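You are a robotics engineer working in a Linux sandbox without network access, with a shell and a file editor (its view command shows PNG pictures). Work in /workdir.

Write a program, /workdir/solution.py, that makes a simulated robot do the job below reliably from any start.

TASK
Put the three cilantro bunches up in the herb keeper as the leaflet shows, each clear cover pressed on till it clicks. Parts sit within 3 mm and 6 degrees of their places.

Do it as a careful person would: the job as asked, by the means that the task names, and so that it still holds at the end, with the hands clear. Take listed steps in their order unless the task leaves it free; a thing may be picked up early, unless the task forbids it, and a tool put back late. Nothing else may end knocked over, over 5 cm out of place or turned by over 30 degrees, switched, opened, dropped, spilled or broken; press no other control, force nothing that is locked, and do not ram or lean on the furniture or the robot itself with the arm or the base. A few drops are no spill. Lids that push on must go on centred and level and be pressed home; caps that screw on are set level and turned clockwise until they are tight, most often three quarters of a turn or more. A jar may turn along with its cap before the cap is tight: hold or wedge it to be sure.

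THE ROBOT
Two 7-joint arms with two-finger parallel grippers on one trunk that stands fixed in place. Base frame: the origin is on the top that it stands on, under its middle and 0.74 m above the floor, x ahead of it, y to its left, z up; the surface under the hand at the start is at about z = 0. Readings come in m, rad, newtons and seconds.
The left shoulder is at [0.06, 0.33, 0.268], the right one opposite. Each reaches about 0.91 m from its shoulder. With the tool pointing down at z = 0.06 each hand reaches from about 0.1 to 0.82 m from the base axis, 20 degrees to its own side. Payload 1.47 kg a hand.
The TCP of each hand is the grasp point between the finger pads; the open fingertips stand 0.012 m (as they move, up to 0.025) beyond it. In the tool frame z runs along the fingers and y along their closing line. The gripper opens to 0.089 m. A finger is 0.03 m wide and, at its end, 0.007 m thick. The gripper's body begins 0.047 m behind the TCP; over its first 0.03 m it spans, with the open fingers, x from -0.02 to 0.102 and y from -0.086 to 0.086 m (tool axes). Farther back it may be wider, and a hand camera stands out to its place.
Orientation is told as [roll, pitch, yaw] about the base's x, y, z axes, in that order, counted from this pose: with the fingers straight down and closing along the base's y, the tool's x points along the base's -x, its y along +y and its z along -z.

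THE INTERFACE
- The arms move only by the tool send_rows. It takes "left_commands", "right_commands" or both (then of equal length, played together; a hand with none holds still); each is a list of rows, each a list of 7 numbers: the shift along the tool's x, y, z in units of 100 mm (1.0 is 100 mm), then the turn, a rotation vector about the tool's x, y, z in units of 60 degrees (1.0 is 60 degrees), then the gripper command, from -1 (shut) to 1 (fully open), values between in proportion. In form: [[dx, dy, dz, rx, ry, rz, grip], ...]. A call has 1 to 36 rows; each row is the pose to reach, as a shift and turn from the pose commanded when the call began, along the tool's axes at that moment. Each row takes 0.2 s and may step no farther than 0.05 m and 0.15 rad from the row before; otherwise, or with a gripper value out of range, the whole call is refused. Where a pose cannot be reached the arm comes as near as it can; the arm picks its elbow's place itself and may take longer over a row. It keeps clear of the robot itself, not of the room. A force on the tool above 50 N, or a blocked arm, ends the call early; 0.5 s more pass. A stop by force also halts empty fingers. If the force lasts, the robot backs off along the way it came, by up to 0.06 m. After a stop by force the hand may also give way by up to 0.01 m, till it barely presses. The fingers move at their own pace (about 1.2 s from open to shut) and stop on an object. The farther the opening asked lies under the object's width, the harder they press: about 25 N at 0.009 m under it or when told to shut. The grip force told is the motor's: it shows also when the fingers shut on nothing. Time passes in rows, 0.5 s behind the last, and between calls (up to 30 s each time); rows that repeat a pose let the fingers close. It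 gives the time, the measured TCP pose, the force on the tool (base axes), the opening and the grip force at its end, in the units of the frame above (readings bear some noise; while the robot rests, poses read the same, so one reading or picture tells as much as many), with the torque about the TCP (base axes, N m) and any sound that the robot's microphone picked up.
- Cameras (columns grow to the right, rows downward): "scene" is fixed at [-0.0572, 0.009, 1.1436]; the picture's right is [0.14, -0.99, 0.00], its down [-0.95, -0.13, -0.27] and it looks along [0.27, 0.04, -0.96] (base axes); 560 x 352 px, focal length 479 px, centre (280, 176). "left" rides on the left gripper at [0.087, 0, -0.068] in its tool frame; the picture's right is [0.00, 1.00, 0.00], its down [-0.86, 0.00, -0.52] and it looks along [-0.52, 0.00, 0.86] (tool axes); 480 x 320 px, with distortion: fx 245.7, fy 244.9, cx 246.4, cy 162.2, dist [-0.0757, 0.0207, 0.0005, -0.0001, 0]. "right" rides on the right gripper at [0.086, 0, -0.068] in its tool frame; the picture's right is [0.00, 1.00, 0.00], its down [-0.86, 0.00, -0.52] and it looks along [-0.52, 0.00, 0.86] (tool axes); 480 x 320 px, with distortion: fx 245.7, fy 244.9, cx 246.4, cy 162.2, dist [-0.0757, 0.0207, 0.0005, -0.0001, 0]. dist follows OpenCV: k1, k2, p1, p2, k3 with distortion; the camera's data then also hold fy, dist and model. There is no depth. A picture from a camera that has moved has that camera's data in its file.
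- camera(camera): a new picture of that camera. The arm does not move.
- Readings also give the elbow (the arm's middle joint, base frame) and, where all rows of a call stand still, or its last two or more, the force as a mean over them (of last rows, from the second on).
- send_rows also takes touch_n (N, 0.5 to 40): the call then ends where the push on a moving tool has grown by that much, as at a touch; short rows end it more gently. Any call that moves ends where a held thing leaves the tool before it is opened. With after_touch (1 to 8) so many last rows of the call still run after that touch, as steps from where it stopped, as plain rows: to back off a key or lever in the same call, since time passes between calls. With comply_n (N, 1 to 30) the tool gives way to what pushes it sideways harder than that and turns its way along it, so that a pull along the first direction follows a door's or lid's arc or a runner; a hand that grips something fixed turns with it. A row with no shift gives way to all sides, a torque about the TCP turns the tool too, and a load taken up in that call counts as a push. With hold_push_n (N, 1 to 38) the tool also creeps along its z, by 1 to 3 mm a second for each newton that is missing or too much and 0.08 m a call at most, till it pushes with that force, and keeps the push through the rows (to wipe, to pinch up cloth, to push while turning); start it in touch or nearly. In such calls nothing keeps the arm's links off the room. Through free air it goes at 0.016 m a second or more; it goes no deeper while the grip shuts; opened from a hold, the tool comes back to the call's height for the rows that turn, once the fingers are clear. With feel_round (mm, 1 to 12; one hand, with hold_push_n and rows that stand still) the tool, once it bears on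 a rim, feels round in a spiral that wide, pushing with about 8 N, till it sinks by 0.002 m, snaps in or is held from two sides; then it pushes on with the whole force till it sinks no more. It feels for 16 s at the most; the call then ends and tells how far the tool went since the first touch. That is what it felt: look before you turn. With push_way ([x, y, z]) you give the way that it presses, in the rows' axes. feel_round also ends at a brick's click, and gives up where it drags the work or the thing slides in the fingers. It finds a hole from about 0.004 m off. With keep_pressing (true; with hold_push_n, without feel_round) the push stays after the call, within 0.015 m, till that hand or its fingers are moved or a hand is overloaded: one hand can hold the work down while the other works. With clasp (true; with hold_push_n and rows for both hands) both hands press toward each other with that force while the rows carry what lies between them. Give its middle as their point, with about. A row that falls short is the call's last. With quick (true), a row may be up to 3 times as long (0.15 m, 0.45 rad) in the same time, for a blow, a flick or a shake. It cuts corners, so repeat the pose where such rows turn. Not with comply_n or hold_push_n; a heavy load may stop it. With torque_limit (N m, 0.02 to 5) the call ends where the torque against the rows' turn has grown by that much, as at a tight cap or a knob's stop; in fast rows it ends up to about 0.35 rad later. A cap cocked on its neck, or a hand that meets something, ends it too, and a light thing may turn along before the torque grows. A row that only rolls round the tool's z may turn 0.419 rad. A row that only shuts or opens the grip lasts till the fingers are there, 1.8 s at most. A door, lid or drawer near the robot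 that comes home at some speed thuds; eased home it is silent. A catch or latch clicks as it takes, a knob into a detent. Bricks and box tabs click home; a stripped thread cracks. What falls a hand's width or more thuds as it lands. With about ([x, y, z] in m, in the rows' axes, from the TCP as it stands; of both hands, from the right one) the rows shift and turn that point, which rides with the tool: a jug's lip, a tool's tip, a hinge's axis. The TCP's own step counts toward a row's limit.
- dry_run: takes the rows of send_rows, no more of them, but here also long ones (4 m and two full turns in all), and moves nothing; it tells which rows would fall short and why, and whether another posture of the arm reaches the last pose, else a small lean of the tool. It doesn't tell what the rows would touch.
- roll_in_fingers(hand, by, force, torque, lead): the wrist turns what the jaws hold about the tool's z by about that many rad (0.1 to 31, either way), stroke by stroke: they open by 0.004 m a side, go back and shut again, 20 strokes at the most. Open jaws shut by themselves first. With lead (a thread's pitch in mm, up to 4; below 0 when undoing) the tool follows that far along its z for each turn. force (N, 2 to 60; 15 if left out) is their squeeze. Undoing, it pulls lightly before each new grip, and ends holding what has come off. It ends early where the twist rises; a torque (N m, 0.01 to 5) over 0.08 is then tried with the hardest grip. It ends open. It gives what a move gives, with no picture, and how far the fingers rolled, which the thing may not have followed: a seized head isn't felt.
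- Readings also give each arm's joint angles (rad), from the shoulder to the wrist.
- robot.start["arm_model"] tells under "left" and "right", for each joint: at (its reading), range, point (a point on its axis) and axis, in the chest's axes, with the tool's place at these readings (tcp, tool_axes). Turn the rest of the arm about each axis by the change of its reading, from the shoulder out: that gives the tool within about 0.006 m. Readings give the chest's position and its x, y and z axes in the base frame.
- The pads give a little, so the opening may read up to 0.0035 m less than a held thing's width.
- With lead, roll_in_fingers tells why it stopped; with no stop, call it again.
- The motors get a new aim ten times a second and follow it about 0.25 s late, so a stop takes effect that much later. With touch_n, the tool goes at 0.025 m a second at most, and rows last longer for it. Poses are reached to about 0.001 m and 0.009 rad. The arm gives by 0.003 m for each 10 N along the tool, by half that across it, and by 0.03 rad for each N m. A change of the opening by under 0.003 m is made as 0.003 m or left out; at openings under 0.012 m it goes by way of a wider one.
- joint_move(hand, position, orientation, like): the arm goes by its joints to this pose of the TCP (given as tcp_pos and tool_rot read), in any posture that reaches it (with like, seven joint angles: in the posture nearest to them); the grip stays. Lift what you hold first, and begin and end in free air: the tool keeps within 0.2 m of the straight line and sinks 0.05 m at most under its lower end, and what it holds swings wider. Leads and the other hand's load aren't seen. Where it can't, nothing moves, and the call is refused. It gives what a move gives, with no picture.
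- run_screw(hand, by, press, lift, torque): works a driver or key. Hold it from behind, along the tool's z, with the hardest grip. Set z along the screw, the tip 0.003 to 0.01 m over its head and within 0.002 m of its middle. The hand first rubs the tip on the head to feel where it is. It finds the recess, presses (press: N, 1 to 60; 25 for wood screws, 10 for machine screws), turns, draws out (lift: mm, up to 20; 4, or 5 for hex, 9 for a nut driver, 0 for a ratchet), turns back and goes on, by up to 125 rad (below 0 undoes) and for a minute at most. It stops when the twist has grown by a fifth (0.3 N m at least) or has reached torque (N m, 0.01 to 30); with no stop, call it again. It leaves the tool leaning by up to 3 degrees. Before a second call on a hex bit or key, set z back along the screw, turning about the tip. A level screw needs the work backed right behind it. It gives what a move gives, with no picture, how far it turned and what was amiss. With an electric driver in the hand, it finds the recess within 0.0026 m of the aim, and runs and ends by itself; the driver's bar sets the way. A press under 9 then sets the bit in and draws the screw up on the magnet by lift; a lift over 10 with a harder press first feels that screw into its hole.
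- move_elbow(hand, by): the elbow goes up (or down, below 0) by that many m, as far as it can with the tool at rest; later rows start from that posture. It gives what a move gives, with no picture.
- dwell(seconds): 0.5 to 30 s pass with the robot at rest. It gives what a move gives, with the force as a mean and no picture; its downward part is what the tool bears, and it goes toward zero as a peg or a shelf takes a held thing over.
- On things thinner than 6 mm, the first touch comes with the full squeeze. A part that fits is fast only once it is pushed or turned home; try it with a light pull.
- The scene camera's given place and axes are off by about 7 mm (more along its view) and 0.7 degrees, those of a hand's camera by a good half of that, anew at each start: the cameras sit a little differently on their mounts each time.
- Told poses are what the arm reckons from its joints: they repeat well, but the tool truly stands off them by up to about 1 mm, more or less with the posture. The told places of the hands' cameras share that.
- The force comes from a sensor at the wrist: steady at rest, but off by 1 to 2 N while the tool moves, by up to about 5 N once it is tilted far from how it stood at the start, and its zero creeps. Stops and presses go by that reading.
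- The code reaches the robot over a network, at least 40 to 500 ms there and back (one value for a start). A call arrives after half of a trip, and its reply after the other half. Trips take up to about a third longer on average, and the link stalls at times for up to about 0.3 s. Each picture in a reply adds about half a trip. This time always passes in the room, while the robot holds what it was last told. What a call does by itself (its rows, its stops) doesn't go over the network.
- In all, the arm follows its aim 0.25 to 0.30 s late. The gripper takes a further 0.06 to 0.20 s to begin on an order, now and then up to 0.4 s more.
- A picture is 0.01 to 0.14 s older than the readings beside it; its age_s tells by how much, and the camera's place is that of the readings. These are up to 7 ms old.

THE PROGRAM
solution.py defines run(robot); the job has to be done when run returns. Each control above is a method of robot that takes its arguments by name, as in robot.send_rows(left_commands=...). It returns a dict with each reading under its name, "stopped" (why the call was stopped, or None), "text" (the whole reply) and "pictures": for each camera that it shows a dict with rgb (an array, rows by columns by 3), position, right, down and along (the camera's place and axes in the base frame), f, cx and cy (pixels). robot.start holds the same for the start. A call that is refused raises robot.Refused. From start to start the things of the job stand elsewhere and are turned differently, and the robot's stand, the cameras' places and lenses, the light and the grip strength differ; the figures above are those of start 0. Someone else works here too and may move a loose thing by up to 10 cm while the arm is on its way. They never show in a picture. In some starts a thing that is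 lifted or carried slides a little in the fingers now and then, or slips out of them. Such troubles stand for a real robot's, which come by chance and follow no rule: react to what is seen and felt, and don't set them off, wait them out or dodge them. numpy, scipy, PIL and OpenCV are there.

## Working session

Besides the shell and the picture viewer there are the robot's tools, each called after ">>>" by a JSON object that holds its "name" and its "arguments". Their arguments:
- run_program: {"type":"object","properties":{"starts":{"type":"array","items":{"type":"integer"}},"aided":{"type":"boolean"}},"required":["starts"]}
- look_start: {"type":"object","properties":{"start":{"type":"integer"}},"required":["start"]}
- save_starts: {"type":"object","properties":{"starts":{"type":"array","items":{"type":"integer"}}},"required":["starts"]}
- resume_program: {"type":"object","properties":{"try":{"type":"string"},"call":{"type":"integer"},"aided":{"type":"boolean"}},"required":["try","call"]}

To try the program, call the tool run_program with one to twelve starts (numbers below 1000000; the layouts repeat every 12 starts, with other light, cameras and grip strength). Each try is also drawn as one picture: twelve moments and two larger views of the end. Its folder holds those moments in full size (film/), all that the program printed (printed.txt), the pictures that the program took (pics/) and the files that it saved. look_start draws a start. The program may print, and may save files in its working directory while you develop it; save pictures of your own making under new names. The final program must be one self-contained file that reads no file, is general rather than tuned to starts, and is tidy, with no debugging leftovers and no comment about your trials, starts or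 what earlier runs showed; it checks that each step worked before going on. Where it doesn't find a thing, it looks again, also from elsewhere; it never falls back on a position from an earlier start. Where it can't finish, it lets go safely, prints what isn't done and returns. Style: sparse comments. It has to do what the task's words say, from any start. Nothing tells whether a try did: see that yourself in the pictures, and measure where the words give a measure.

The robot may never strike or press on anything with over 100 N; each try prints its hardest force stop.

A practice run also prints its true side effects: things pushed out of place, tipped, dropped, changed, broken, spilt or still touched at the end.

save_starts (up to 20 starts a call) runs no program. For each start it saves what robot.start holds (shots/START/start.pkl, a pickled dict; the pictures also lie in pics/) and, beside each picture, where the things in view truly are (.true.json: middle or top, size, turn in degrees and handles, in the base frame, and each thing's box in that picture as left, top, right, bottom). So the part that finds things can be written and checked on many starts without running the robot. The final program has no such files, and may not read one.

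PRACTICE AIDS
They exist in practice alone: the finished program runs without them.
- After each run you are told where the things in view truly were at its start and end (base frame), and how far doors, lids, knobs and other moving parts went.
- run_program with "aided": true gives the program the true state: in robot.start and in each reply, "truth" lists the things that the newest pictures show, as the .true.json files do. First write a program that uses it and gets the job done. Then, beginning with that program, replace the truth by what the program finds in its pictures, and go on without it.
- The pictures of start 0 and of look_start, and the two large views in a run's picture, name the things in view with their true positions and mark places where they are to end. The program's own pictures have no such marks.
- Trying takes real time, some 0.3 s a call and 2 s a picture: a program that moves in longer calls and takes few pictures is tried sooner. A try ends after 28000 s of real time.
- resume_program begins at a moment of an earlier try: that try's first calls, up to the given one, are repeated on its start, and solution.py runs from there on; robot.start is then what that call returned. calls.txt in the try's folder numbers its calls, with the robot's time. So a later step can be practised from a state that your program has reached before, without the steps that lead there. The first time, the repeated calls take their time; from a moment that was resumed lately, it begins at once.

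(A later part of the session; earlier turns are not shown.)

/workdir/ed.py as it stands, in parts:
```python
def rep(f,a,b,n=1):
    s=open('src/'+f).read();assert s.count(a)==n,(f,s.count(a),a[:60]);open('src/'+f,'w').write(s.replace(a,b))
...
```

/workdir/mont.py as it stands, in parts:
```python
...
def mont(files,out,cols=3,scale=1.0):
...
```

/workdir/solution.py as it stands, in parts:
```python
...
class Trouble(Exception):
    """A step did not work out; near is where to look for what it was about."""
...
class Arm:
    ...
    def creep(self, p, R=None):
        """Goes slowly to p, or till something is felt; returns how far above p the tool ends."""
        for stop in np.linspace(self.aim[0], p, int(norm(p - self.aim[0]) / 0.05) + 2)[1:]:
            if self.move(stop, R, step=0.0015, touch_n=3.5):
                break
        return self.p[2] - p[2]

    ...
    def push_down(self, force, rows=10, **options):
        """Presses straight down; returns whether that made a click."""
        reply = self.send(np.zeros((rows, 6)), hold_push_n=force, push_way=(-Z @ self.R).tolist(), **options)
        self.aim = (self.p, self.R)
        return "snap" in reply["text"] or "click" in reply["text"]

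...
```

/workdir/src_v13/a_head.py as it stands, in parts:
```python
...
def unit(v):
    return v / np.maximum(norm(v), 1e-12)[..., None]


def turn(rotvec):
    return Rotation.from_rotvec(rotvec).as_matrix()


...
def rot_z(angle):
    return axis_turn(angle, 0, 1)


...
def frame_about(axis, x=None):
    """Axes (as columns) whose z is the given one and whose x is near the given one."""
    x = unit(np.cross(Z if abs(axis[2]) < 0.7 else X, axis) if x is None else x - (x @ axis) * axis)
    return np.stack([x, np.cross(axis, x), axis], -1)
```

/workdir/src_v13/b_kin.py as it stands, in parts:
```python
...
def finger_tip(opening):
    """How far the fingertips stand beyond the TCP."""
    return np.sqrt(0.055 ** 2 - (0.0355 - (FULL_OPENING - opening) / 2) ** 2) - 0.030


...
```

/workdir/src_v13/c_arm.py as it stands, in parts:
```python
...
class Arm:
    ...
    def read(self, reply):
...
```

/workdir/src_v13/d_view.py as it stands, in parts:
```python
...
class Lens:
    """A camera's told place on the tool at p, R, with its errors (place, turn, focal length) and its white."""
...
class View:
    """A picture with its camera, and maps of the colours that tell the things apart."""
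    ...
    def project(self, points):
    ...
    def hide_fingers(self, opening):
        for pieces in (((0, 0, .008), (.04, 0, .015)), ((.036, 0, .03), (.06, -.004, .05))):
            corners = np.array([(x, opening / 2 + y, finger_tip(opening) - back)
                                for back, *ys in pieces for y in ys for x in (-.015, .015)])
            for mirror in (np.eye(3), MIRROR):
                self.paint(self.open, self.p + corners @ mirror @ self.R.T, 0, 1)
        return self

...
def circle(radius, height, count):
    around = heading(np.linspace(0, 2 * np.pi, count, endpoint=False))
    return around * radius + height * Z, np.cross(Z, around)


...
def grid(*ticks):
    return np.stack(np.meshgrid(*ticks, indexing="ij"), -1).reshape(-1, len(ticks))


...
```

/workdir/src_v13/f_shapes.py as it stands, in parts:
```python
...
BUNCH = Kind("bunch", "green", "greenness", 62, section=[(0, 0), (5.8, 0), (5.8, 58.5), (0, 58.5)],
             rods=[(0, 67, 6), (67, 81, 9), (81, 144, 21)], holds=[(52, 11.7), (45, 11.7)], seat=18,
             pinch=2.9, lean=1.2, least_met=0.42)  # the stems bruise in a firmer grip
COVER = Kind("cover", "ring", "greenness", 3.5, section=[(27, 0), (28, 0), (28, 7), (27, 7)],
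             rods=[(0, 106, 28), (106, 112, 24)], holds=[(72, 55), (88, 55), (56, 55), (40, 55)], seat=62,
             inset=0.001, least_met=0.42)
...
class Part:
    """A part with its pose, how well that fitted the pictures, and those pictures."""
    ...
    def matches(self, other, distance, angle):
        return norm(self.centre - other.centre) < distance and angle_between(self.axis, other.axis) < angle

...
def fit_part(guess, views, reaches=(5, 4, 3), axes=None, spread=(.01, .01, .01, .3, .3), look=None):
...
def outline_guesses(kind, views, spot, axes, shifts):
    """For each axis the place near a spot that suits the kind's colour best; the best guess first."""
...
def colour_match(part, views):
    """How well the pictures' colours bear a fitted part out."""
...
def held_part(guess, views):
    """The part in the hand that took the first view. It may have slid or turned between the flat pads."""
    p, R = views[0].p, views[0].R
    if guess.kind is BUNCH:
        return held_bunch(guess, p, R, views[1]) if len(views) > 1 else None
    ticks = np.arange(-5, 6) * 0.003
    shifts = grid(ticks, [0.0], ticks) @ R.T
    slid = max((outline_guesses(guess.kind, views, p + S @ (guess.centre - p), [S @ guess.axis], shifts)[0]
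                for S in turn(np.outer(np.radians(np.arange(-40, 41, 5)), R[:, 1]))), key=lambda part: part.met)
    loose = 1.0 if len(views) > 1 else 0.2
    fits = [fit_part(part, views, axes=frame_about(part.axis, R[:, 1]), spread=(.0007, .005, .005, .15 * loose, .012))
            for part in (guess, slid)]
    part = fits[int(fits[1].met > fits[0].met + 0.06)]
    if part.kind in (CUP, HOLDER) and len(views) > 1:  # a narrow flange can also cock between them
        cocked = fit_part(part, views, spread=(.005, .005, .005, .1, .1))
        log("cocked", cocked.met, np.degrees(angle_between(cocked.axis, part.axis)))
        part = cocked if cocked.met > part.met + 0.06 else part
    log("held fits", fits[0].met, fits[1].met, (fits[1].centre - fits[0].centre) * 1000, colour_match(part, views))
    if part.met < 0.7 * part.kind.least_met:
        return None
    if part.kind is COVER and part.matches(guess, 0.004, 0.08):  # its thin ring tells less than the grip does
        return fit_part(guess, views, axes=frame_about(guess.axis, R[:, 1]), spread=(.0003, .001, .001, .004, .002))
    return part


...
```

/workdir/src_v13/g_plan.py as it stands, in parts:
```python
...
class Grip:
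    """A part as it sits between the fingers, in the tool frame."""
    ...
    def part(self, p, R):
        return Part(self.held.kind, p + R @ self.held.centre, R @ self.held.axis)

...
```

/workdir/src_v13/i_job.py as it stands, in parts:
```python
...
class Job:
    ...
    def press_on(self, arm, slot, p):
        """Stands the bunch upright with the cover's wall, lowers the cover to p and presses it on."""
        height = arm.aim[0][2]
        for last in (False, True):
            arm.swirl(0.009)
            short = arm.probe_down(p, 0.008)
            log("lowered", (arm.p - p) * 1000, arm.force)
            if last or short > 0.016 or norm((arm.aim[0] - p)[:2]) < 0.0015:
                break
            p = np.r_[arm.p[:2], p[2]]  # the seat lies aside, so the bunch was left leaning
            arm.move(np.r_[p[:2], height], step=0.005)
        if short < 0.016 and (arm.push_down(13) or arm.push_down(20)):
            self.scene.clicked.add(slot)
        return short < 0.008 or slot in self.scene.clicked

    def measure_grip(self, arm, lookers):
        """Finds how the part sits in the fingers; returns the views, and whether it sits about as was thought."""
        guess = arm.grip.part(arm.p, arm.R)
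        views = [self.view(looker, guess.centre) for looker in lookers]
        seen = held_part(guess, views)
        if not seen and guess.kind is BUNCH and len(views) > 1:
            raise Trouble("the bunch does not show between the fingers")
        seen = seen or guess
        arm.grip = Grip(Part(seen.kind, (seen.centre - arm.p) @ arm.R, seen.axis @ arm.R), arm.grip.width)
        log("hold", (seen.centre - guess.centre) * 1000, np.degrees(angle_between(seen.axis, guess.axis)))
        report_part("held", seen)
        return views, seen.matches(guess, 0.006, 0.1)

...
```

View /workdir/v/a.png

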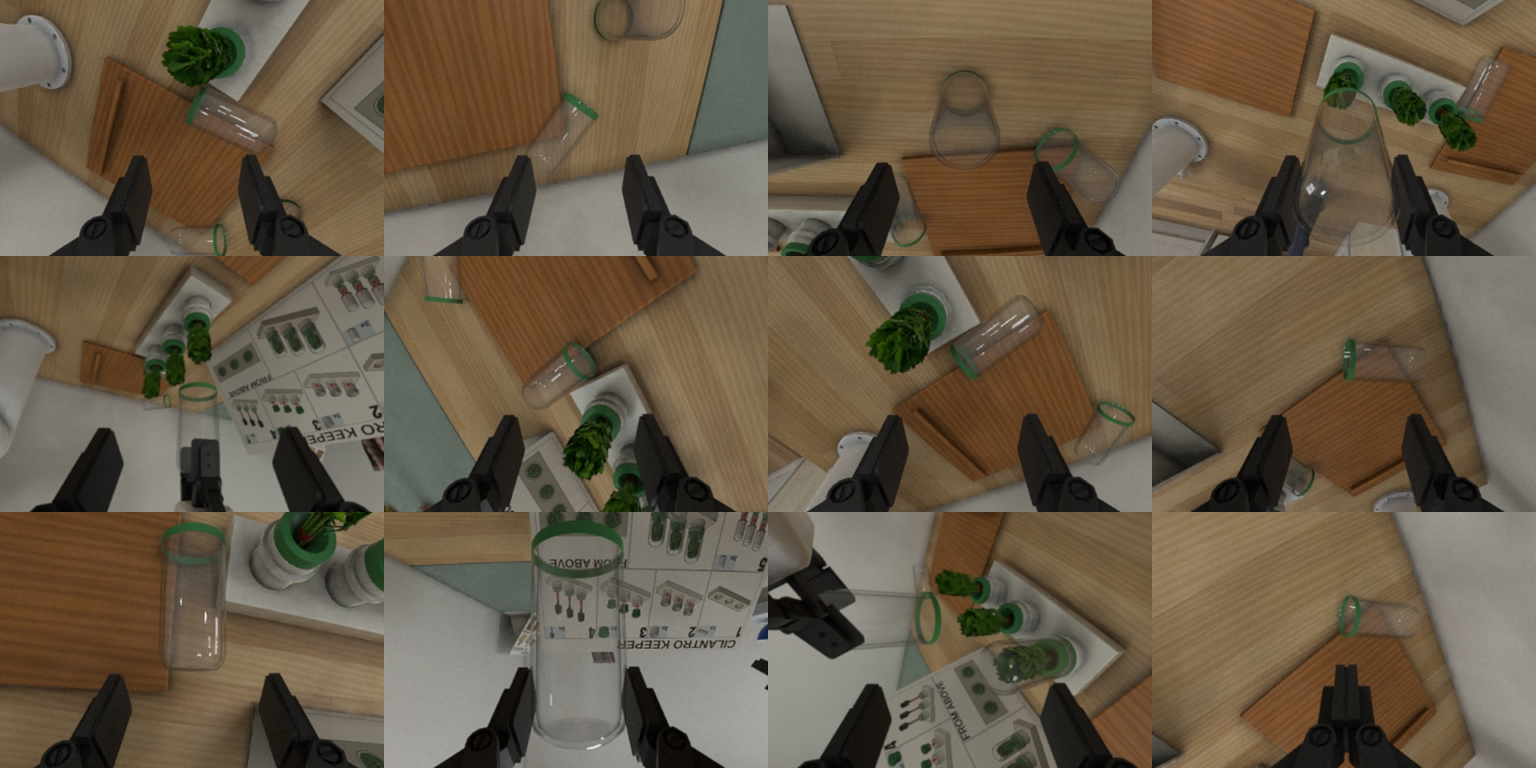

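```bash
cd /workdir; cat t14.py | head -30; grep -n "^class View" -A42 src/d_view.py; grep -n "^class Lens" -A30 src/d_view.py; grep -n "    def view" -A14 src/i_job.py; grep -n "^def outline_guesses" -A22 src/f_shapes.py; grep -h -B3 "TRUE held cover" runs/03[3-8]_start*/log.txt runs/04[1-3]_start*/log.txt | grep "held fits" | awk '{print ($3>$4)?$3:$4}' | sort -n | head -8 | tr '\n' ' '; for k in cup "stem holder"; do echo; grep -h -B3 "TRUE held $k" runs/03[3-8]_start*/log.txt runs/04[1-3]_start*/log.txt | grep "held fits" | awk '{print ($3>$4)?$3:$4}' | sort -n | head -8 | tr '\n' ' '; done; grep -c "no watcher" runs/03[3-8]_start*/log.txt runs/04[1-3]_start*/log.txt | grep -v ":0"
```

```text
exec(open('sim.py').read().split("if __name__")[0])
D=load_run('035_start255')[0]
s=[s for s in D['snaps'] if sum(len(k) for k in s['slots'])==5][0]
for ez in ([0.6255,0.1045,0.1025],[.619,.103,np.radians(6)],[.619,.108,np.radians(6)]):
    j=fake(restore(s));VERB[0]=False;j.scene.easel.pose=np.array(ez)
    j.scene.loose=[p for p in j.scene.loose if p.kind is not HOLDER]
    part=Part(HOLDER,np.array([0.5234, 0.3437, 0.0235]), np.array([0.9634, 0.2263, 0.1439]));j.scene.loose.append(part)
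    arm=j.left;j.park(j.right);obs=j.obstacles(arm,part)
    print('part gap',clearance([j.scene.easel],part.skin(),0.))
    t=time.time();res=[]
    for g in GRIPS[HOLDER]:
        pk=Pick(arm,obs,part,g)
        if np.isfinite(pk.bound()):
            b=pk.best();res.append((round(float(g.cost),2),g.width,g.held.axis.round(1).tolist(),round(float(pk.bound()),2),b and round(float(b.cost),2)))
    print(len(res),res,'%.0fs'%(time.time()-t),flush=True)
    for _ in range(3):
        try: j.bring(HOLDER)
        except Trouble as e: print('TROUBLE',e);break
        if not j.scene.open_slots(HOLDER): break
    print('%.0fs'%(time.time()-t))
46:class View:
47-    """A picture with its camera, and maps of the colours that tell the things apart."""
48-
49-    def __init__(self, picture, lens):
50-        self.told_eye, self.told_axes = camera_pose(picture)
51-        self.R = self.told_axes @ lens.axes.T
52-        self.p = self.told_eye - self.R @ lens.at
53-        self.told_focal = np.array([picture["f"], picture.get("fy") or picture["f"]])
54-        self.centre = np.array([picture["cx"], picture["cy"]]) - 0.5
55-        self.dist = picture["dist"] if picture.get("dist") is not None else np.zeros(5)
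56-        self.raw, self.white = picture["rgb"], np.float32(lens.white)
57-        self.open = np.zeros(self.raw.shape[:2], np.float32)
58-        self.open[2:-2, 2:-2] = 1
59-        self.set_lens(lens.fix)
60-
61-    def set_lens(self, fix):
62-        self.eye = self.told_eye + self.told_axes @ fix[:3]
63-        self.axes = self.told_axes @ turn(fix[3:6])
64-        self.focal = self.told_focal * (1 + fix[6])
65-
66-    @colour_map
67-    def rgb(self):
68-        rgb = np.float32(self.raw) / self.white
69-        return cv2.GaussianBlur(rgb * np.float32(90 / np.median(rgb[..., 1])), (0, 0), 0.6)
70-
71-    @colour_map
72-    def logs(self):
73-        return cv2.split(np.log(cv2.GaussianBlur(np.float32(self.raw) / self.white, (0, 0), 0.7) + 3))
74-
75-    @colour_map
76-    def greenness(self):
77-        return self.logs[1] - self.logs[0]
78-
79-    @colour_map
80-    def blueness(self):
81-        return self.logs[2] - self.logs[0]
82-
83-    @colour_map
84-    def warmth(self):
85-        return self.logs[1] - self.logs[2]
86-
87-    @colour_map
88-    def shade(self):
21:class Lens:
22-    """A camera's told place on the tool at p, R, with its errors (place, turn, focal length) and its white."""
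23-
24-    def __init__(self, picture, p=np.zeros(3), R=np.eye(3)):
25-        eye, axes = camera_pose(picture)
26-        self.at, self.axes = (eye - p) @ R, R.T @ axes
27-        self.fix, self.white = np.zeros(7), np.ones(3)
28-
29-    def tool_pose(self, eye, target, down):
30-        """The tool pose that has the camera at eye and the target a little above the picture's middle."""
31-        along = unit(target - eye)
32-        right = unit(np.cross(down, along))
33-        R = np.stack([right, np.cross(along, right), along], -1) @ turn(-0.12 * X) @ self.axes.T
34-        return eye - R @ self.at, R
35-
36-
37-def colour_map(make):
38-    """A map of a view that is worked out when it is needed, and kept for the latest views only."""
39-    return property(lru_cache(maxsize=6)(make))
40-
41-
42-def disc(size):
43-    return cv2.getStructuringElement(cv2.MORPH_ELLIPSE, (size, size))
44-
45-
46-class View:
47-    """A picture with its camera, and maps of the colours that tell the things apart."""
48-
49-    def __init__(self, picture, lens):
50-        self.told_eye, self.told_axes = camera_pose(picture)
51-        self.R = self.told_axes @ lens.axes.T
80:    def view(self, arm, focus):
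81-        """A view from the arm's camera, without what the arms hide of things that are as far off as the focus."""
82-        view, other = View(arm.picture(), arm.lens).hide_fingers(arm.opening), self.other(arm)
83-        hand = hand_balls(other.opening, True)
84-        hand = np.c_[tool_points(other.p, other.R, hand), hand[:, 3] + 0.001]
85-        view.hide_balls(np.vstack([arm.links()[LINK_FRAME < 5], other.links(), hand]), norm(focus - view.eye) + 0.03)
86-        return view
87-
88-    def find_base(self, arm):
89-        """Looks down on the table's middle, then on other spots, till the keeper base shows; returns that picture."""
90-        for spot in np.array([(0.35, 0, 0), (0.3, 0.15 * arm.outward, 0), (0.3, -0.15 * arm.outward, 0), (0.5, 0, 0)]):
91-            if self.point_camera(arm, spot + [-0.08, 0, 0.52], spot, (-20, 0, 20, 160, 180, 200), needed=True):
92-                picture = arm.picture()
93-                view = View(picture, arm.lens)
94-                pose, match = find_keeper(view, spot, (0.16, 0.24), np.radians(np.arange(-90, 90, 4)))
186:def outline_guesses(kind, views, spot, axes, shifts):
187-    """For each axis the place near a spot that suits the kind's colour best; the best guess first."""
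188-    look = Part(kind, spot, axes[0]).look
189-    maps = [cv2.GaussianBlur(getattr(view, look.colour), (0, 0), 1) for view in views]
190-    guesses = []
191-    for axis in axes:
192-        score = contrast(look.shape, spot, axis, views, maps, shifts, look.inset, 0.0035)
193-        guesses.append(Part(kind, spot + shifts[score.argmax()], axis, score.max()))
194-    return sorted(guesses, key=lambda part: -part.met)
195-
196-
197-def rest_patterns(kind):
198-    """Ways in which a part may rest, as (height of its centre, axes to try, pattern for probe)."""
199-    if kind is STANDING_COVER:
200-        rims = ((0.028, 0, 0.5), (0.026, 0.104, 0.5), (0.018, 0, -0.5), (0.036, 0.104, -0.5))
201-        return [(z, [Z], [("dark_line", circle(r, z + h, 24)[0], weight) for r, h, weight in rims])
202-                for z in (0.004, 0.012)]
203-    if kind is COVER:
204-        return [(z, [a], [("ring", circle(0.028, 0, 24)[0] @ frame_about(a).T + z * Z, 1)])
205-                for z in (0.028, 0.036) for a in directions([90], 15)[:12]]
206-    if kind is BUNCH:
207-        stems = np.linspace(-0.05, -0.01, 8)[:, None]
208-        return [(z, [a], [("green", stems * a + z * Z, 0.5), ("band", np.array([z * Z]), 0.5)]
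0.2574 0.2897 0.2965 0.3171 0.3276 0.3474 0.3607 0.3806 
0.4022 0.4375 0.4429 0.4528 0.4604 0.4641 0.4658 0.4658 
0.3724 0.3818 0.4054 0.4149 0.429 0.4369 0.4393 0.4417 
```

```bash
cd /workdir; cat > t18.py <<'E'
import os,json,time,cv2,numpy as np
src=''.join(open('src/'+f).read() for f in sorted(os.listdir('src')) if f.endswith('.py'))
exec(src+'\ndef log(*a): print(*[np.round(x,3) if not isinstance(x,str) else x for x in a])\n')
def load(d,n):
    p=json.load(open(f'runs/{d}/pics/{n}.json'));p['rgb']=cv2.imread(f'runs/{d}/pics/{n}.png')[...,::-1].copy()
    for k in('position','right','down','along'): p[k]=np.array(p[k])
    return p
def view(d,n,opening):
    p=load(d,n);L=Lens(p);p0=load(d,'000_'+n.split('_')[1])
    L.at=np.array([.0865,0,-.068]);a=unit(np.array([-.52,0,.86]));L.axes=np.stack([Y,np.cross(a,Y),a],-1)
    return View(p,L).hide_fingers(opening)
if __name__=='__main__':
    d='044_start280';V=[view(d,'561_right',.055),view(d,'562_left',.088)];p,R=V[0].p,V[0].R;print(p,R.round(2))
    g=Grip(Part(COVER,np.array([.072,0,finger_tip(.055)-.012]),-X),.055);guess=g.part(p,R);print(guess.centre,guess.axis)
    t=time.time();s=held_part(guess,V);print(s and (s.centre,s.axis,s.met),time.time()-t)
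    ticks=np.arange(-5,6)*.003;shifts=grid(ticks,[0.],ticks)@R.T
    for a in range(-130,131,10):
        S=turn(np.radians(a)*R[:,1]);o=outline_guesses(COVER,V,p+S@(guess.centre-p),[S@guess.axis],shifts)[0];f=fit_part(o,V,axes=frame_about(o.axis,R[:,1]),spread=(.0007,.005,.005,.15,.012));print(a,round(o.met,3),round(f.met,3),round(colour_match(f,V),2))
    ims=[]
    for n in('492_right','500_right','515_left','536_right'):
        v=view(d,n,.08);im=v.raw.copy()
        for c,yaw,col in(([.344,-.381],-85,(255,0,0)),([.378,-.427],-101,(0,0,255))):
            P=np.r_[c,.01]+np.array([[.125,.11,0],[.125,-.11,0],[-.125,-.11,0],[-.125,.11,0],[.125,.11,0]])@rot_z(np.radians(yaw)).T
            P=np.vstack([np.linspace(a,b,25) for a,b in zip(P,P[1:])]);uv=v.project(P);uv=uv[0] if isinstance(uv,tuple) else uv
            for u in uv: 
                if abs(u).max()<900: cv2.circle(im,(int(u[0]),int(u[1])),1,col,-1)
        ims.append(im)
    from mont import mont;mont(ims,'v/a.png',2,1.3)
E
timeout 200 python3 t18.py
```

```text
[ 0.35258545 -0.16057451  0.29502881] [[ 0.   -0.64 -0.77]
 [ 0.   -0.77  0.64]
 [-1.   -0.    0.  ]]
[ 0.34510639 -0.15409179  0.22304766] [-5.78727969e-06 -2.96435095e-03  9.99995606e-01]
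held fits 0.022 0.026 [-36.646  30.525  25.706] 0.0
None 0.20826387405395508
-130 0.0 0.005 0.0
-120 0.0 0.004 0.0
-110 0.0 0.003 0.0
-100 0.0 0.024 0.01
-90 0.013 0.016 0.01
-80 0.02 0.073 0.02
-70 0.023 0.08 0.03
-60 0.004 0.029 0.01
-50 0.003 0.014 0.0
-40 0.003 0.013 0.0
-30 0.003 0.019 0.0
-20 0.003 0.026 0.0
-10 0.003 0.022 0.0
0 0.002 0.01 -0.0
10 0.002 0.012 -0.0
20 0.002 0.013 -0.0
30 0.002 0.018 -0.0
40 0.001 0.021 0.0
50 0.002 0.012 0.0
60 0.002 0.038 -0.0
70 0.0 0.002 0.0
80 0.0 0.001 0.0
90 0.0 0.0 0.0
100 0.0 0.0 0.0
110 0.0 0.0 0.0
120 0.0 0.0 0.0
130 0.0 0.0 0.0
```

View /workdir/v/a.png

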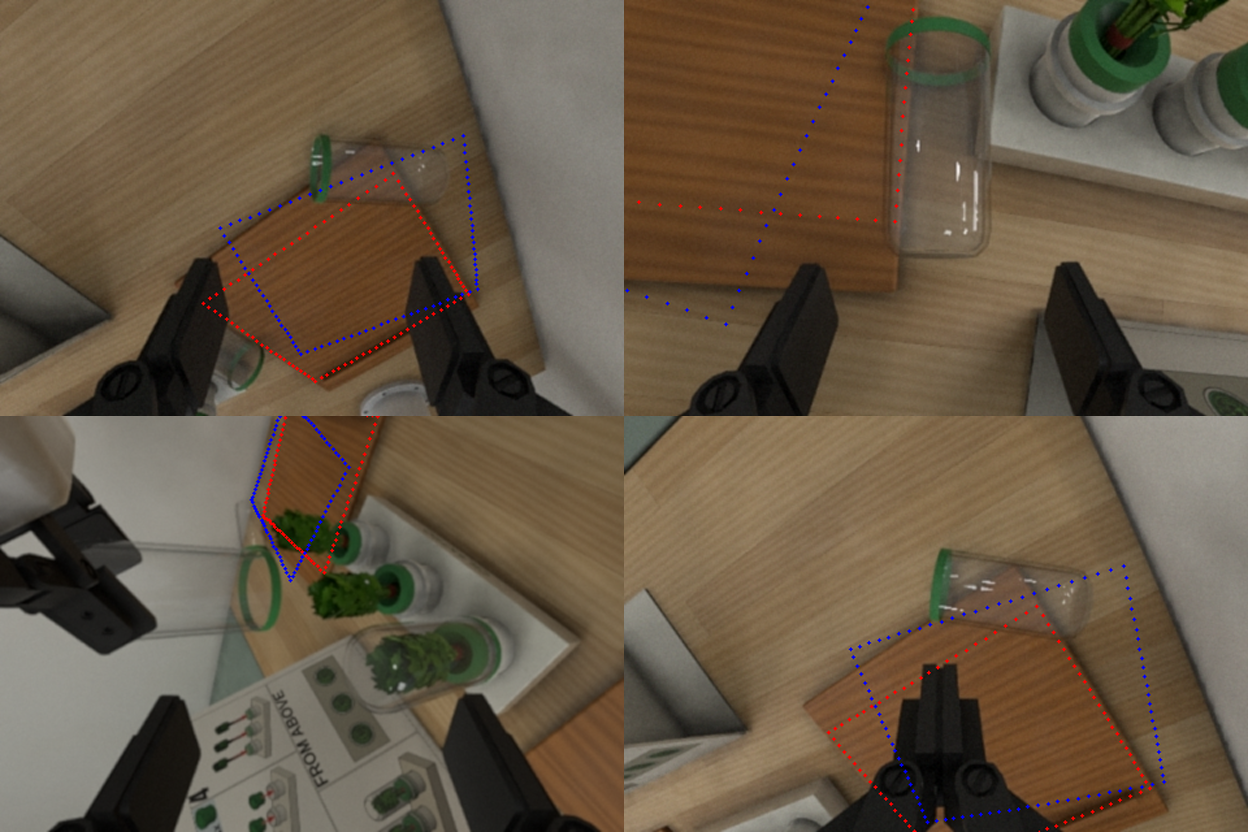

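```bash
cd /workdir; sed -n 74,175p src/g_plan.py; grep -n "    def travel(" -A40 src/i_job.py | head -75; cat > t19.py <<'E'
exec(open('t18.py').read().split("if __name__")[0])
d='044_start280';V=[view(d,'561_right',.055),view(d,'562_left',.088)];p,R=V[0].p,V[0].R
res=[]
for a in range(-130,-30,8):
  for h in (.07,.085,.1):
    S=turn(np.radians(a)*R[:,1]);g=Grip(Part(COVER,np.array([h,0,finger_tip(.055)-.012]),-X),.055).part(p,R)
    ticks=np.arange(-5,6)*.003;shifts=grid(ticks,[-.003,0,.003],ticks)@R.T
    o=outline_guesses(COVER,V,p+S@(g.centre-p),[S@g.axis],shifts)[0];f=fit_part(o,V);res.append((round(f.met,3),round(o.met,3),a,h,((f.centre-p)@R).round(3),(f.axis@R).round(2)))
for r in sorted(res,key=lambda r:-r[0])[:5]: print(r)
ims=[]
for n in('540_right','549_right','562_left','607_right'):
    v=view(d,n,.08);im=v.raw.copy()
    for c,yaw,col in(([.344,-.381],-85,(255,0,0)),([.378,-.427],-101,(0,0,255))):
        P=np.r_[c,.01]+np.array([[.125,.14,0],[.125,-.12,0],[-.125,-.12,0],[-.125,.14,0],[.125,.14,0]])@rot_z(np.radians(yaw)).T
        P=np.vstack([np.linspace(a,b,25) for a,b in zip(P,P[1:])]);uv=v.project(P);uv=uv[0] if isinstance(uv,tuple) else uv
        for u in uv: 
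            if abs(u).max()<900: cv2.circle(im,(int(u[0]),int(u[1])),1,col,-1)
    ims.append(im)
from mont import mont;mont(ims,'v/a.png',2,1.3)
E
timeout 200 python3 t19.py
```

```text
def tightness(gap, wanted):
    return np.maximum(1 - gap / wanted, 0) ** 2


def lowest(p, R, balls):
    return (tool_points(p, R, balls)[..., 2] - balls[:, 3]).min(-1)


def best_postures(arm, space, R, stops):
    """Postures at the first stop from which the tool can go straight through the others, and their costs."""
    def room(q):
        return np.minimum(space.arm_gap(q), 0.1 * (shoulder_play(q) - 0.2)) if len(q) else np.zeros(0)

    first = all_postures(arm.side, stops[0], R, 36)
    gap = room(first)
    cost = 0.12 * norm(first - arm.q) + 0.1 * np.abs(first[:, 1] - 0.2) + tightness(gap, 0.05)
    keep = np.argsort(cost + 99 * (gap < 0.012))[:min(24, (gap >= 0.012).sum())]
    first, gap, q = first[keep], gap[keep], first[keep]
    for p in np.vstack([straight(a, b) for a, b in zip(stops, stops[1:])] + [np.zeros((0, 3))]):
        if not len(q):
            break
        after = follow(arm.side, q, p, R)
        keep = within_limits(after, 0.15) & (np.abs(after - q).max(-1) < 0.35)
        first, q = first[keep], after[keep]
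        gap = np.minimum(gap[keep], room(q))
    first, gap = first[gap > 0.01], gap[gap > 0.01]
    cost = 0.12 * norm(first - arm.q) + 1.5 * tightness(gap, 0.045) + tightness(np.abs(np.sin(first[:, 5])), 0.3)
    cost += 0.08 * awkwardness(first)
    return first[np.argsort(cost)], np.sort(cost)


class Approach:
    """The tool, turned as R, goes from start to p and on to end; postures are those that the arm may start in."""

    def __init__(self, cost, postures, R, start, p, end, opening):
        self.cost, self.postures, self.R, self.opening = cost, postures, R, opening
        self.start, self.p, self.end = start, p, end


def passes(obstacles, a, b, R, balls):
    return hand_gaps(obstacles, np.linspace(a, b, int(norm(b - a) / 0.012) + 2), R, balls).min() > 0.0005


def back_off(obstacles, p, R, balls):
    """A place behind p on the tool's axis, above all loose parts if that can be."""
    needed = (CLUTTER_TOP - lowest(p, R, balls)) / max(-R[2, 2], 0.3)
    for length in np.unique(np.clip([needed, 0.7 * needed, 0], 0.06, 0.15))[::-1]:
        start = p - length * R[:, 2]
        if hand_gaps(obstacles, start, R, balls) > 0.006 and passes(obstacles, p, start, R, balls):
            return start
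    return None


class Moves:
    """The ways for an arm to have a part at some pose in some grip: one for each roll about the part's axis."""

    def __init__(self, arm, others, part, grip):
        self.arm, self.others, self.part, self.grip = arm, others, part, grip
        self.close_by = near(others, part.centre, 0.35)
        p, R = grip.tool_poses(part, ROLLS)
        usable = (R[:, 2, 2] < 0.05) & (np.abs(R[:, 2, 1]) < 0.6)
        self.p, self.R = p[usable], R[usable]
        self.costs = (0.25 * angle_between(self.R[:, :, 0], arm.R[:, 0]) / np.pi + 0.3 * (1 + self.R[:, 2, 2])
                      + 3 * self.R[:, 2, 1] ** 2)
        for p, R in arm.snags:
            self.costs[(norm(self.p - p) < 0.015) & ((self.R * R).sum((1, 2)) > 2.85)] += 2.0

    def gaps(self, opening, obstacles):
        gaps, open_ = np.full(len(self.p), -1.0), np.isfinite(self.costs)
        if open_.any():
            gaps[open_] = hand_gaps(obstacles, self.p[open_], self.R[open_], hand_balls(opening, True))
        return gaps

    def bound(self):
        return self.costs.min(initial=np.inf)

    def best(self):
        space = Space(self.arm.side, self.others, hand_balls(0.07))
        best, found = None, 0
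        for i in np.argsort(self.costs):
            if not np.isfinite(self.costs[i]) or found == 4 or (best and self.costs[i] + 0.15 >= best.cost):
                break
            reachable = all_postures(self.arm.side, self.p[i], self.R[i], 24)
            stops = len(reachable) and space.arm_gap(reachable).max() > 0.008 and self.stops(i)
            postures, extra = best_postures(self.arm, space, self.R[i], stops) if stops else ((), ())
            found += len(extra) > 0
            if len(extra) and (best is None or self.costs[i] + extra[0] < best.cost):
                best = Approach(self.costs[i] + extra[0], postures, self.R[i], *stops, self.openings[i])
        return best


class Pick(Moves):
    """Going to a part along the tool's axis and lifting it."""

    def __init__(self, arm, others, part, grip):
        super().__init__(arm, others, part, grip)
        around = near(self.close_by, part.centre, 0.22)
        shut = self.gaps(grip.width, around)
        self.costs[shut < 0.001] = np.inf
        openings = np.minimum(grip.width + np.array([0.024, 0.016, 0.010]), FULL_OPENING)
        gaps = np.array([np.minimum(shut, self.gaps(opening, around + part.rods())) for opening in openings])
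        costs = np.where(gaps > 0.001, 1.5 * tightness(gaps, 0.009), np.inf)
38:    def travel(self, arm, postures, far=True):
39-        """Takes the arm to one of these postures, and plans anew if it gets off the way; returns whether it did."""
40-        for _ in range(3):
41-            space, way = self.find_way(arm, postures, far)
42-            if not way:
43-                break
44-            if all(space.passable(arm.q, q, 0.012) and arm.joint_line(q) for q in way):
45-                log("travel", arm.side, len(way), "miss", np.abs(arm.q - way[-1]).max(), "t", arm.reply["time_s"])
46-                return True
47-            log("off the way", arm.side, len(way))
48-        log("no way", arm.side, len(postures))
49-        return False
50-
51-    def travel_to_any(self, arm, poses, margin=0.025, also=(), far=False, fuss=0.3):
52-        postures = np.vstack([all_postures(arm.side, p, R, 30) for p, R in poses])
53-        gap = Space(arm.side, self.obstacles(arm) + [table(CLUTTER_TOP - 0.03), *also], arm.balls()).gap(postures)
54-        cost = norm(postures - arm.q) + 3 * tightness(gap, 0.06) + fuss * awkwardness(postures)
55-        order = np.argsort(cost)
56-        return self.travel(arm, postures[order[gap[order] > margin]][::5], far)
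57-
58-    def hover(self, arm, place, **options):
59-        """Takes the hand to a place with the fingers straight down; returns whether it could."""
60-        return self.travel_to_any(arm, [(place, R @ DOWN) for R in rot_z(ROLLS[::3])], far=True, **options)
61-
62-    def park(self, arm):
63-        place = np.array([0.27, 0.34 * arm.outward, 0.42])
64-        if norm(arm.p - place) > 0.03:
65-            self.hover(arm, place, margin=0.035, fuss=0.8)
66-        if arm.asked < FULL_OPENING - 0.003 and not arm.grip:
67-            arm.set_opening(FULL_OPENING)
68-
69-    def point_camera(self, arm, eye, target, downs=range(0, 360, 30), needed=False):
70-        """Aims the camera so that the target shows clear of the fingers; downs are headings for the picture's foot."""
71-        for far in (False, True)[:1 + needed]:
72-            for lift in (0.0, 0.05, 0.1):
73-                poses = [arm.lens.tool_pose(eye + lift * Z, target, down) for down in heading(np.radians(downs))]
74-                if self.travel_to_any(arm, poses, far=far):
75-                    return True
76-        return False
77-
78-    # ------------------------------------------------------------ looking
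(0.22, np.float32(0.048), -74, 0.1, array([-0.006, -0.005,  0.114]), array([ 0.15,  0.05, -0.99]))
(0.191, np.float32(0.101), -98, 0.1, array([-0.01 ,  0.005,  0.119]), array([ 0.05, -0.03, -1.  ]))
(0.191, np.float32(0.111), -90, 0.1, array([-0.01 ,  0.005,  0.12 ]), array([ 0.04, -0.02, -1.  ]))
(0.191, np.float32(0.117), -82, 0.1, array([-0.01 ,  0.005,  0.12 ]), array([ 0.04, -0.02, -1.  ]))
(0.123, np.float32(0.032), -82, 0.085, array([ 0.   , -0.005,  0.095]), array([ 0.15,  0.18, -0.97]))
```

View /workdir/v/a.png

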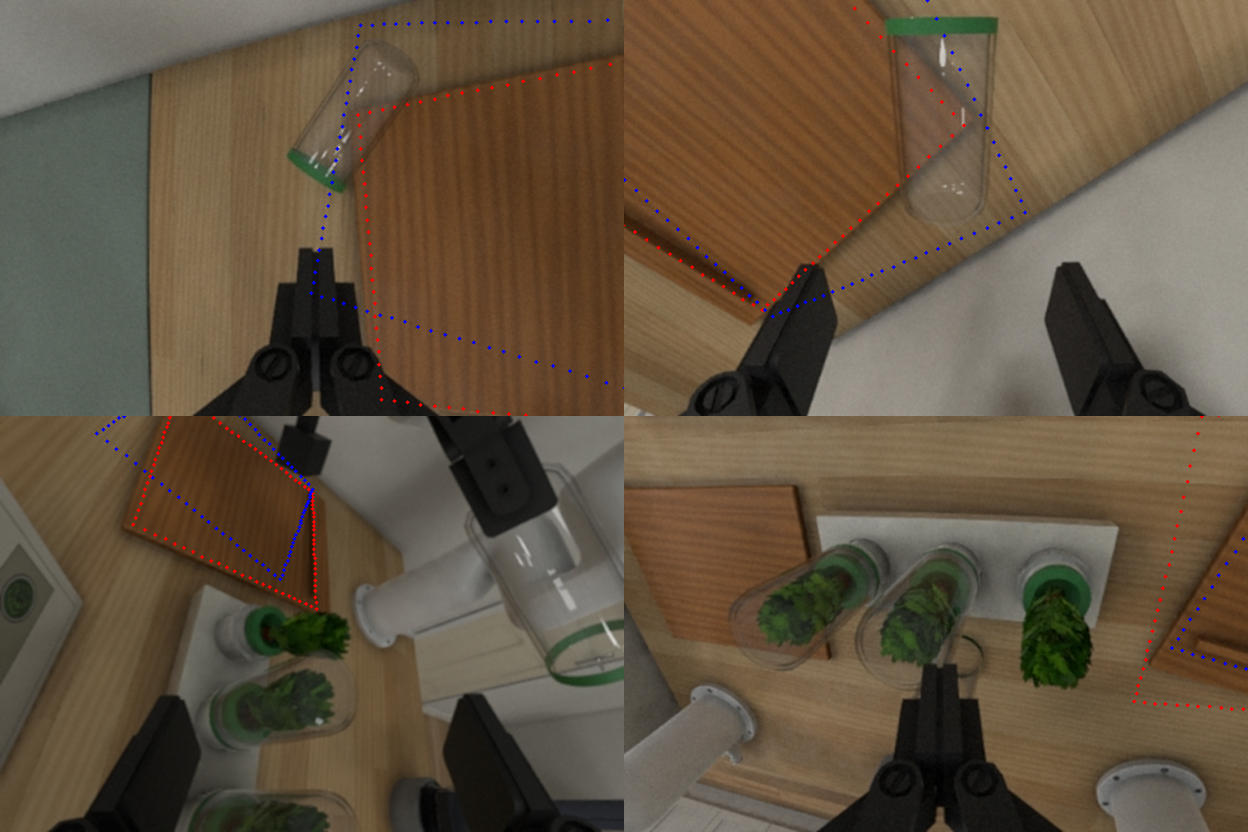

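```bash
cd /workdir; python3 - <<'E'
from ed import *
rep('f_shapes.py','''    if part.met < 0.7 * part.kind.least_met:
        return None
    if part.kind is COVER and part.matches(guess''','''    if part.met < 0.7 * part.kind.least_met:
        return guess if fits[0].met > 0.12 else None
    if part.kind is COVER and part.matches(guess''')
rep('i_job.py','''        if not seen and guess.kind is BUNCH and len(views) > 1:
            raise Trouble("the bunch does not show between the fingers")
''','''        if not seen and len(views) > 1:
            raise Trouble(f"the {guess.kind.name} does not show between the fingers")
''')
rep('i_job.py','''        if short < 0.016 and (arm.push_down(13)''','''        if short < 0.0015 and arm.creep(arm.aim[0] - 0.01 * Z) < 0.0015:  # there is nothing under it
            return False
        if short < 0.016 and (arm.push_down(13)''')
E
grep -h -B3 "TRUE held cover" runs/03[3-8]_start*/log.txt runs/04[1-3]_start*/log.txt | grep "held fits" | awk '{print $3"/"$4}' | sort -n | head -6 | tr '\n' ' '; echo; grep -n "held_part\|least_met=\|least_met =" src/*.py; timeout 100 python3 t18.py 2>&1 | sed -n 5,6p; sed -n '/def resting_places/,/^    def [a-z_]*(self[^p]*$/p' src/h_scene.py | head -30; python3 fin.py solution.py | tail -3; python3 -m py_compile solution.py; awk 'length>120' solution.py; diff final_v13.py solution.py; rm -rf src_v14; cp -r src src_v14; cp solution.py final_v14.py
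```

```text
0.2567/0.2574 0.2887/0.2897 0.2965/0.2965 0.3171/0.3059 0.3276/0.3264 0.3474/0.3474 
src/f_shapes.py:51:                 least_met=0.52):
src/f_shapes.py:52:        self.name, self.colour, self.edge, self.inset, self.least_met = name, colour, edge, inset, least_met
src/f_shapes.py:69:             pinch=2.9, lean=1.2, least_met=0.42)  # the stems bruise in a firmer grip
src/f_shapes.py:72:             inset=0.001, least_met=0.42)
src/f_shapes.py:74:                      section=[(0, 0), (28, 0), (27.2, 104), (25, 109), (20, 112), (0, 112)], least_met=0.4)
src/f_shapes.py:268:def held_part(guess, views):
src/i_job.py:407:        seen = held_part(guess, views)
held fits 0.022 0.026 [-36.646  30.525  25.706] 0.0
None 0.20409893989562988
    def resting_places(self, part, near):
        """Poses for laying or standing a part where the table or a board is most open."""
        solids = self.fixtures() + self.part_solids(part)
        spots = grid(np.arange(0.2, 0.6, 0.02), np.arange(self.edges[1] + 0.14, self.edges[0] - 0.14, 0.02), [0.0])
        room = np.minimum(clearance(solids, spots[:, None] + 0.02 * Z, 0.0), 0.12)
        for board in self.boards:
            outside = Box(board.centre, board.R, board.half + Z).distance(spots)
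            spots[outside < 0, 2] = board.half[2]
            room = np.minimum(room, np.abs(outside) + 0.03)
        score = room - 0.12 * norm(spots - near)
        kind = part.kind
        for _ in range(4):
            spot = spots[score.argmax()]
            score[norm(spots - spot) < 0.08] = -1
            places = [Part(kind, spot + kind.rods[:, 2].max() * Z - (kind.low + kind.high) / 2 * way, way, 0.0)
                      for way in directions([90], 90)]
            places = ([] if kind is BUNCH else [Part(kind, spot - kind.low * Z, Z, 0.0)]) + places
            yield from (place for place in places if clearance(solids, place.skin(), 0.0) > 0.015)


unused in place {'view'}
unused const _
2187 lines; longest 120
1224c1224
<         return None
---
>         return guess if fits[0].met > 0.12 else None
2033a2034,2035
>         if short < 0.0015 and arm.creep(arm.aim[0] - 0.01 * Z) < 0.0015:  # there is nothing under it
>             return False
2043,2044c2045,2046
<         if not seen and guess.kind is BUNCH and len(views) > 1:
<             raise Trouble("the bunch does not show between the fingers")
---
>         if not seen and len(views) > 1:
>             raise Trouble(f"the {guess.kind.name} does not show between the fingers")
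```

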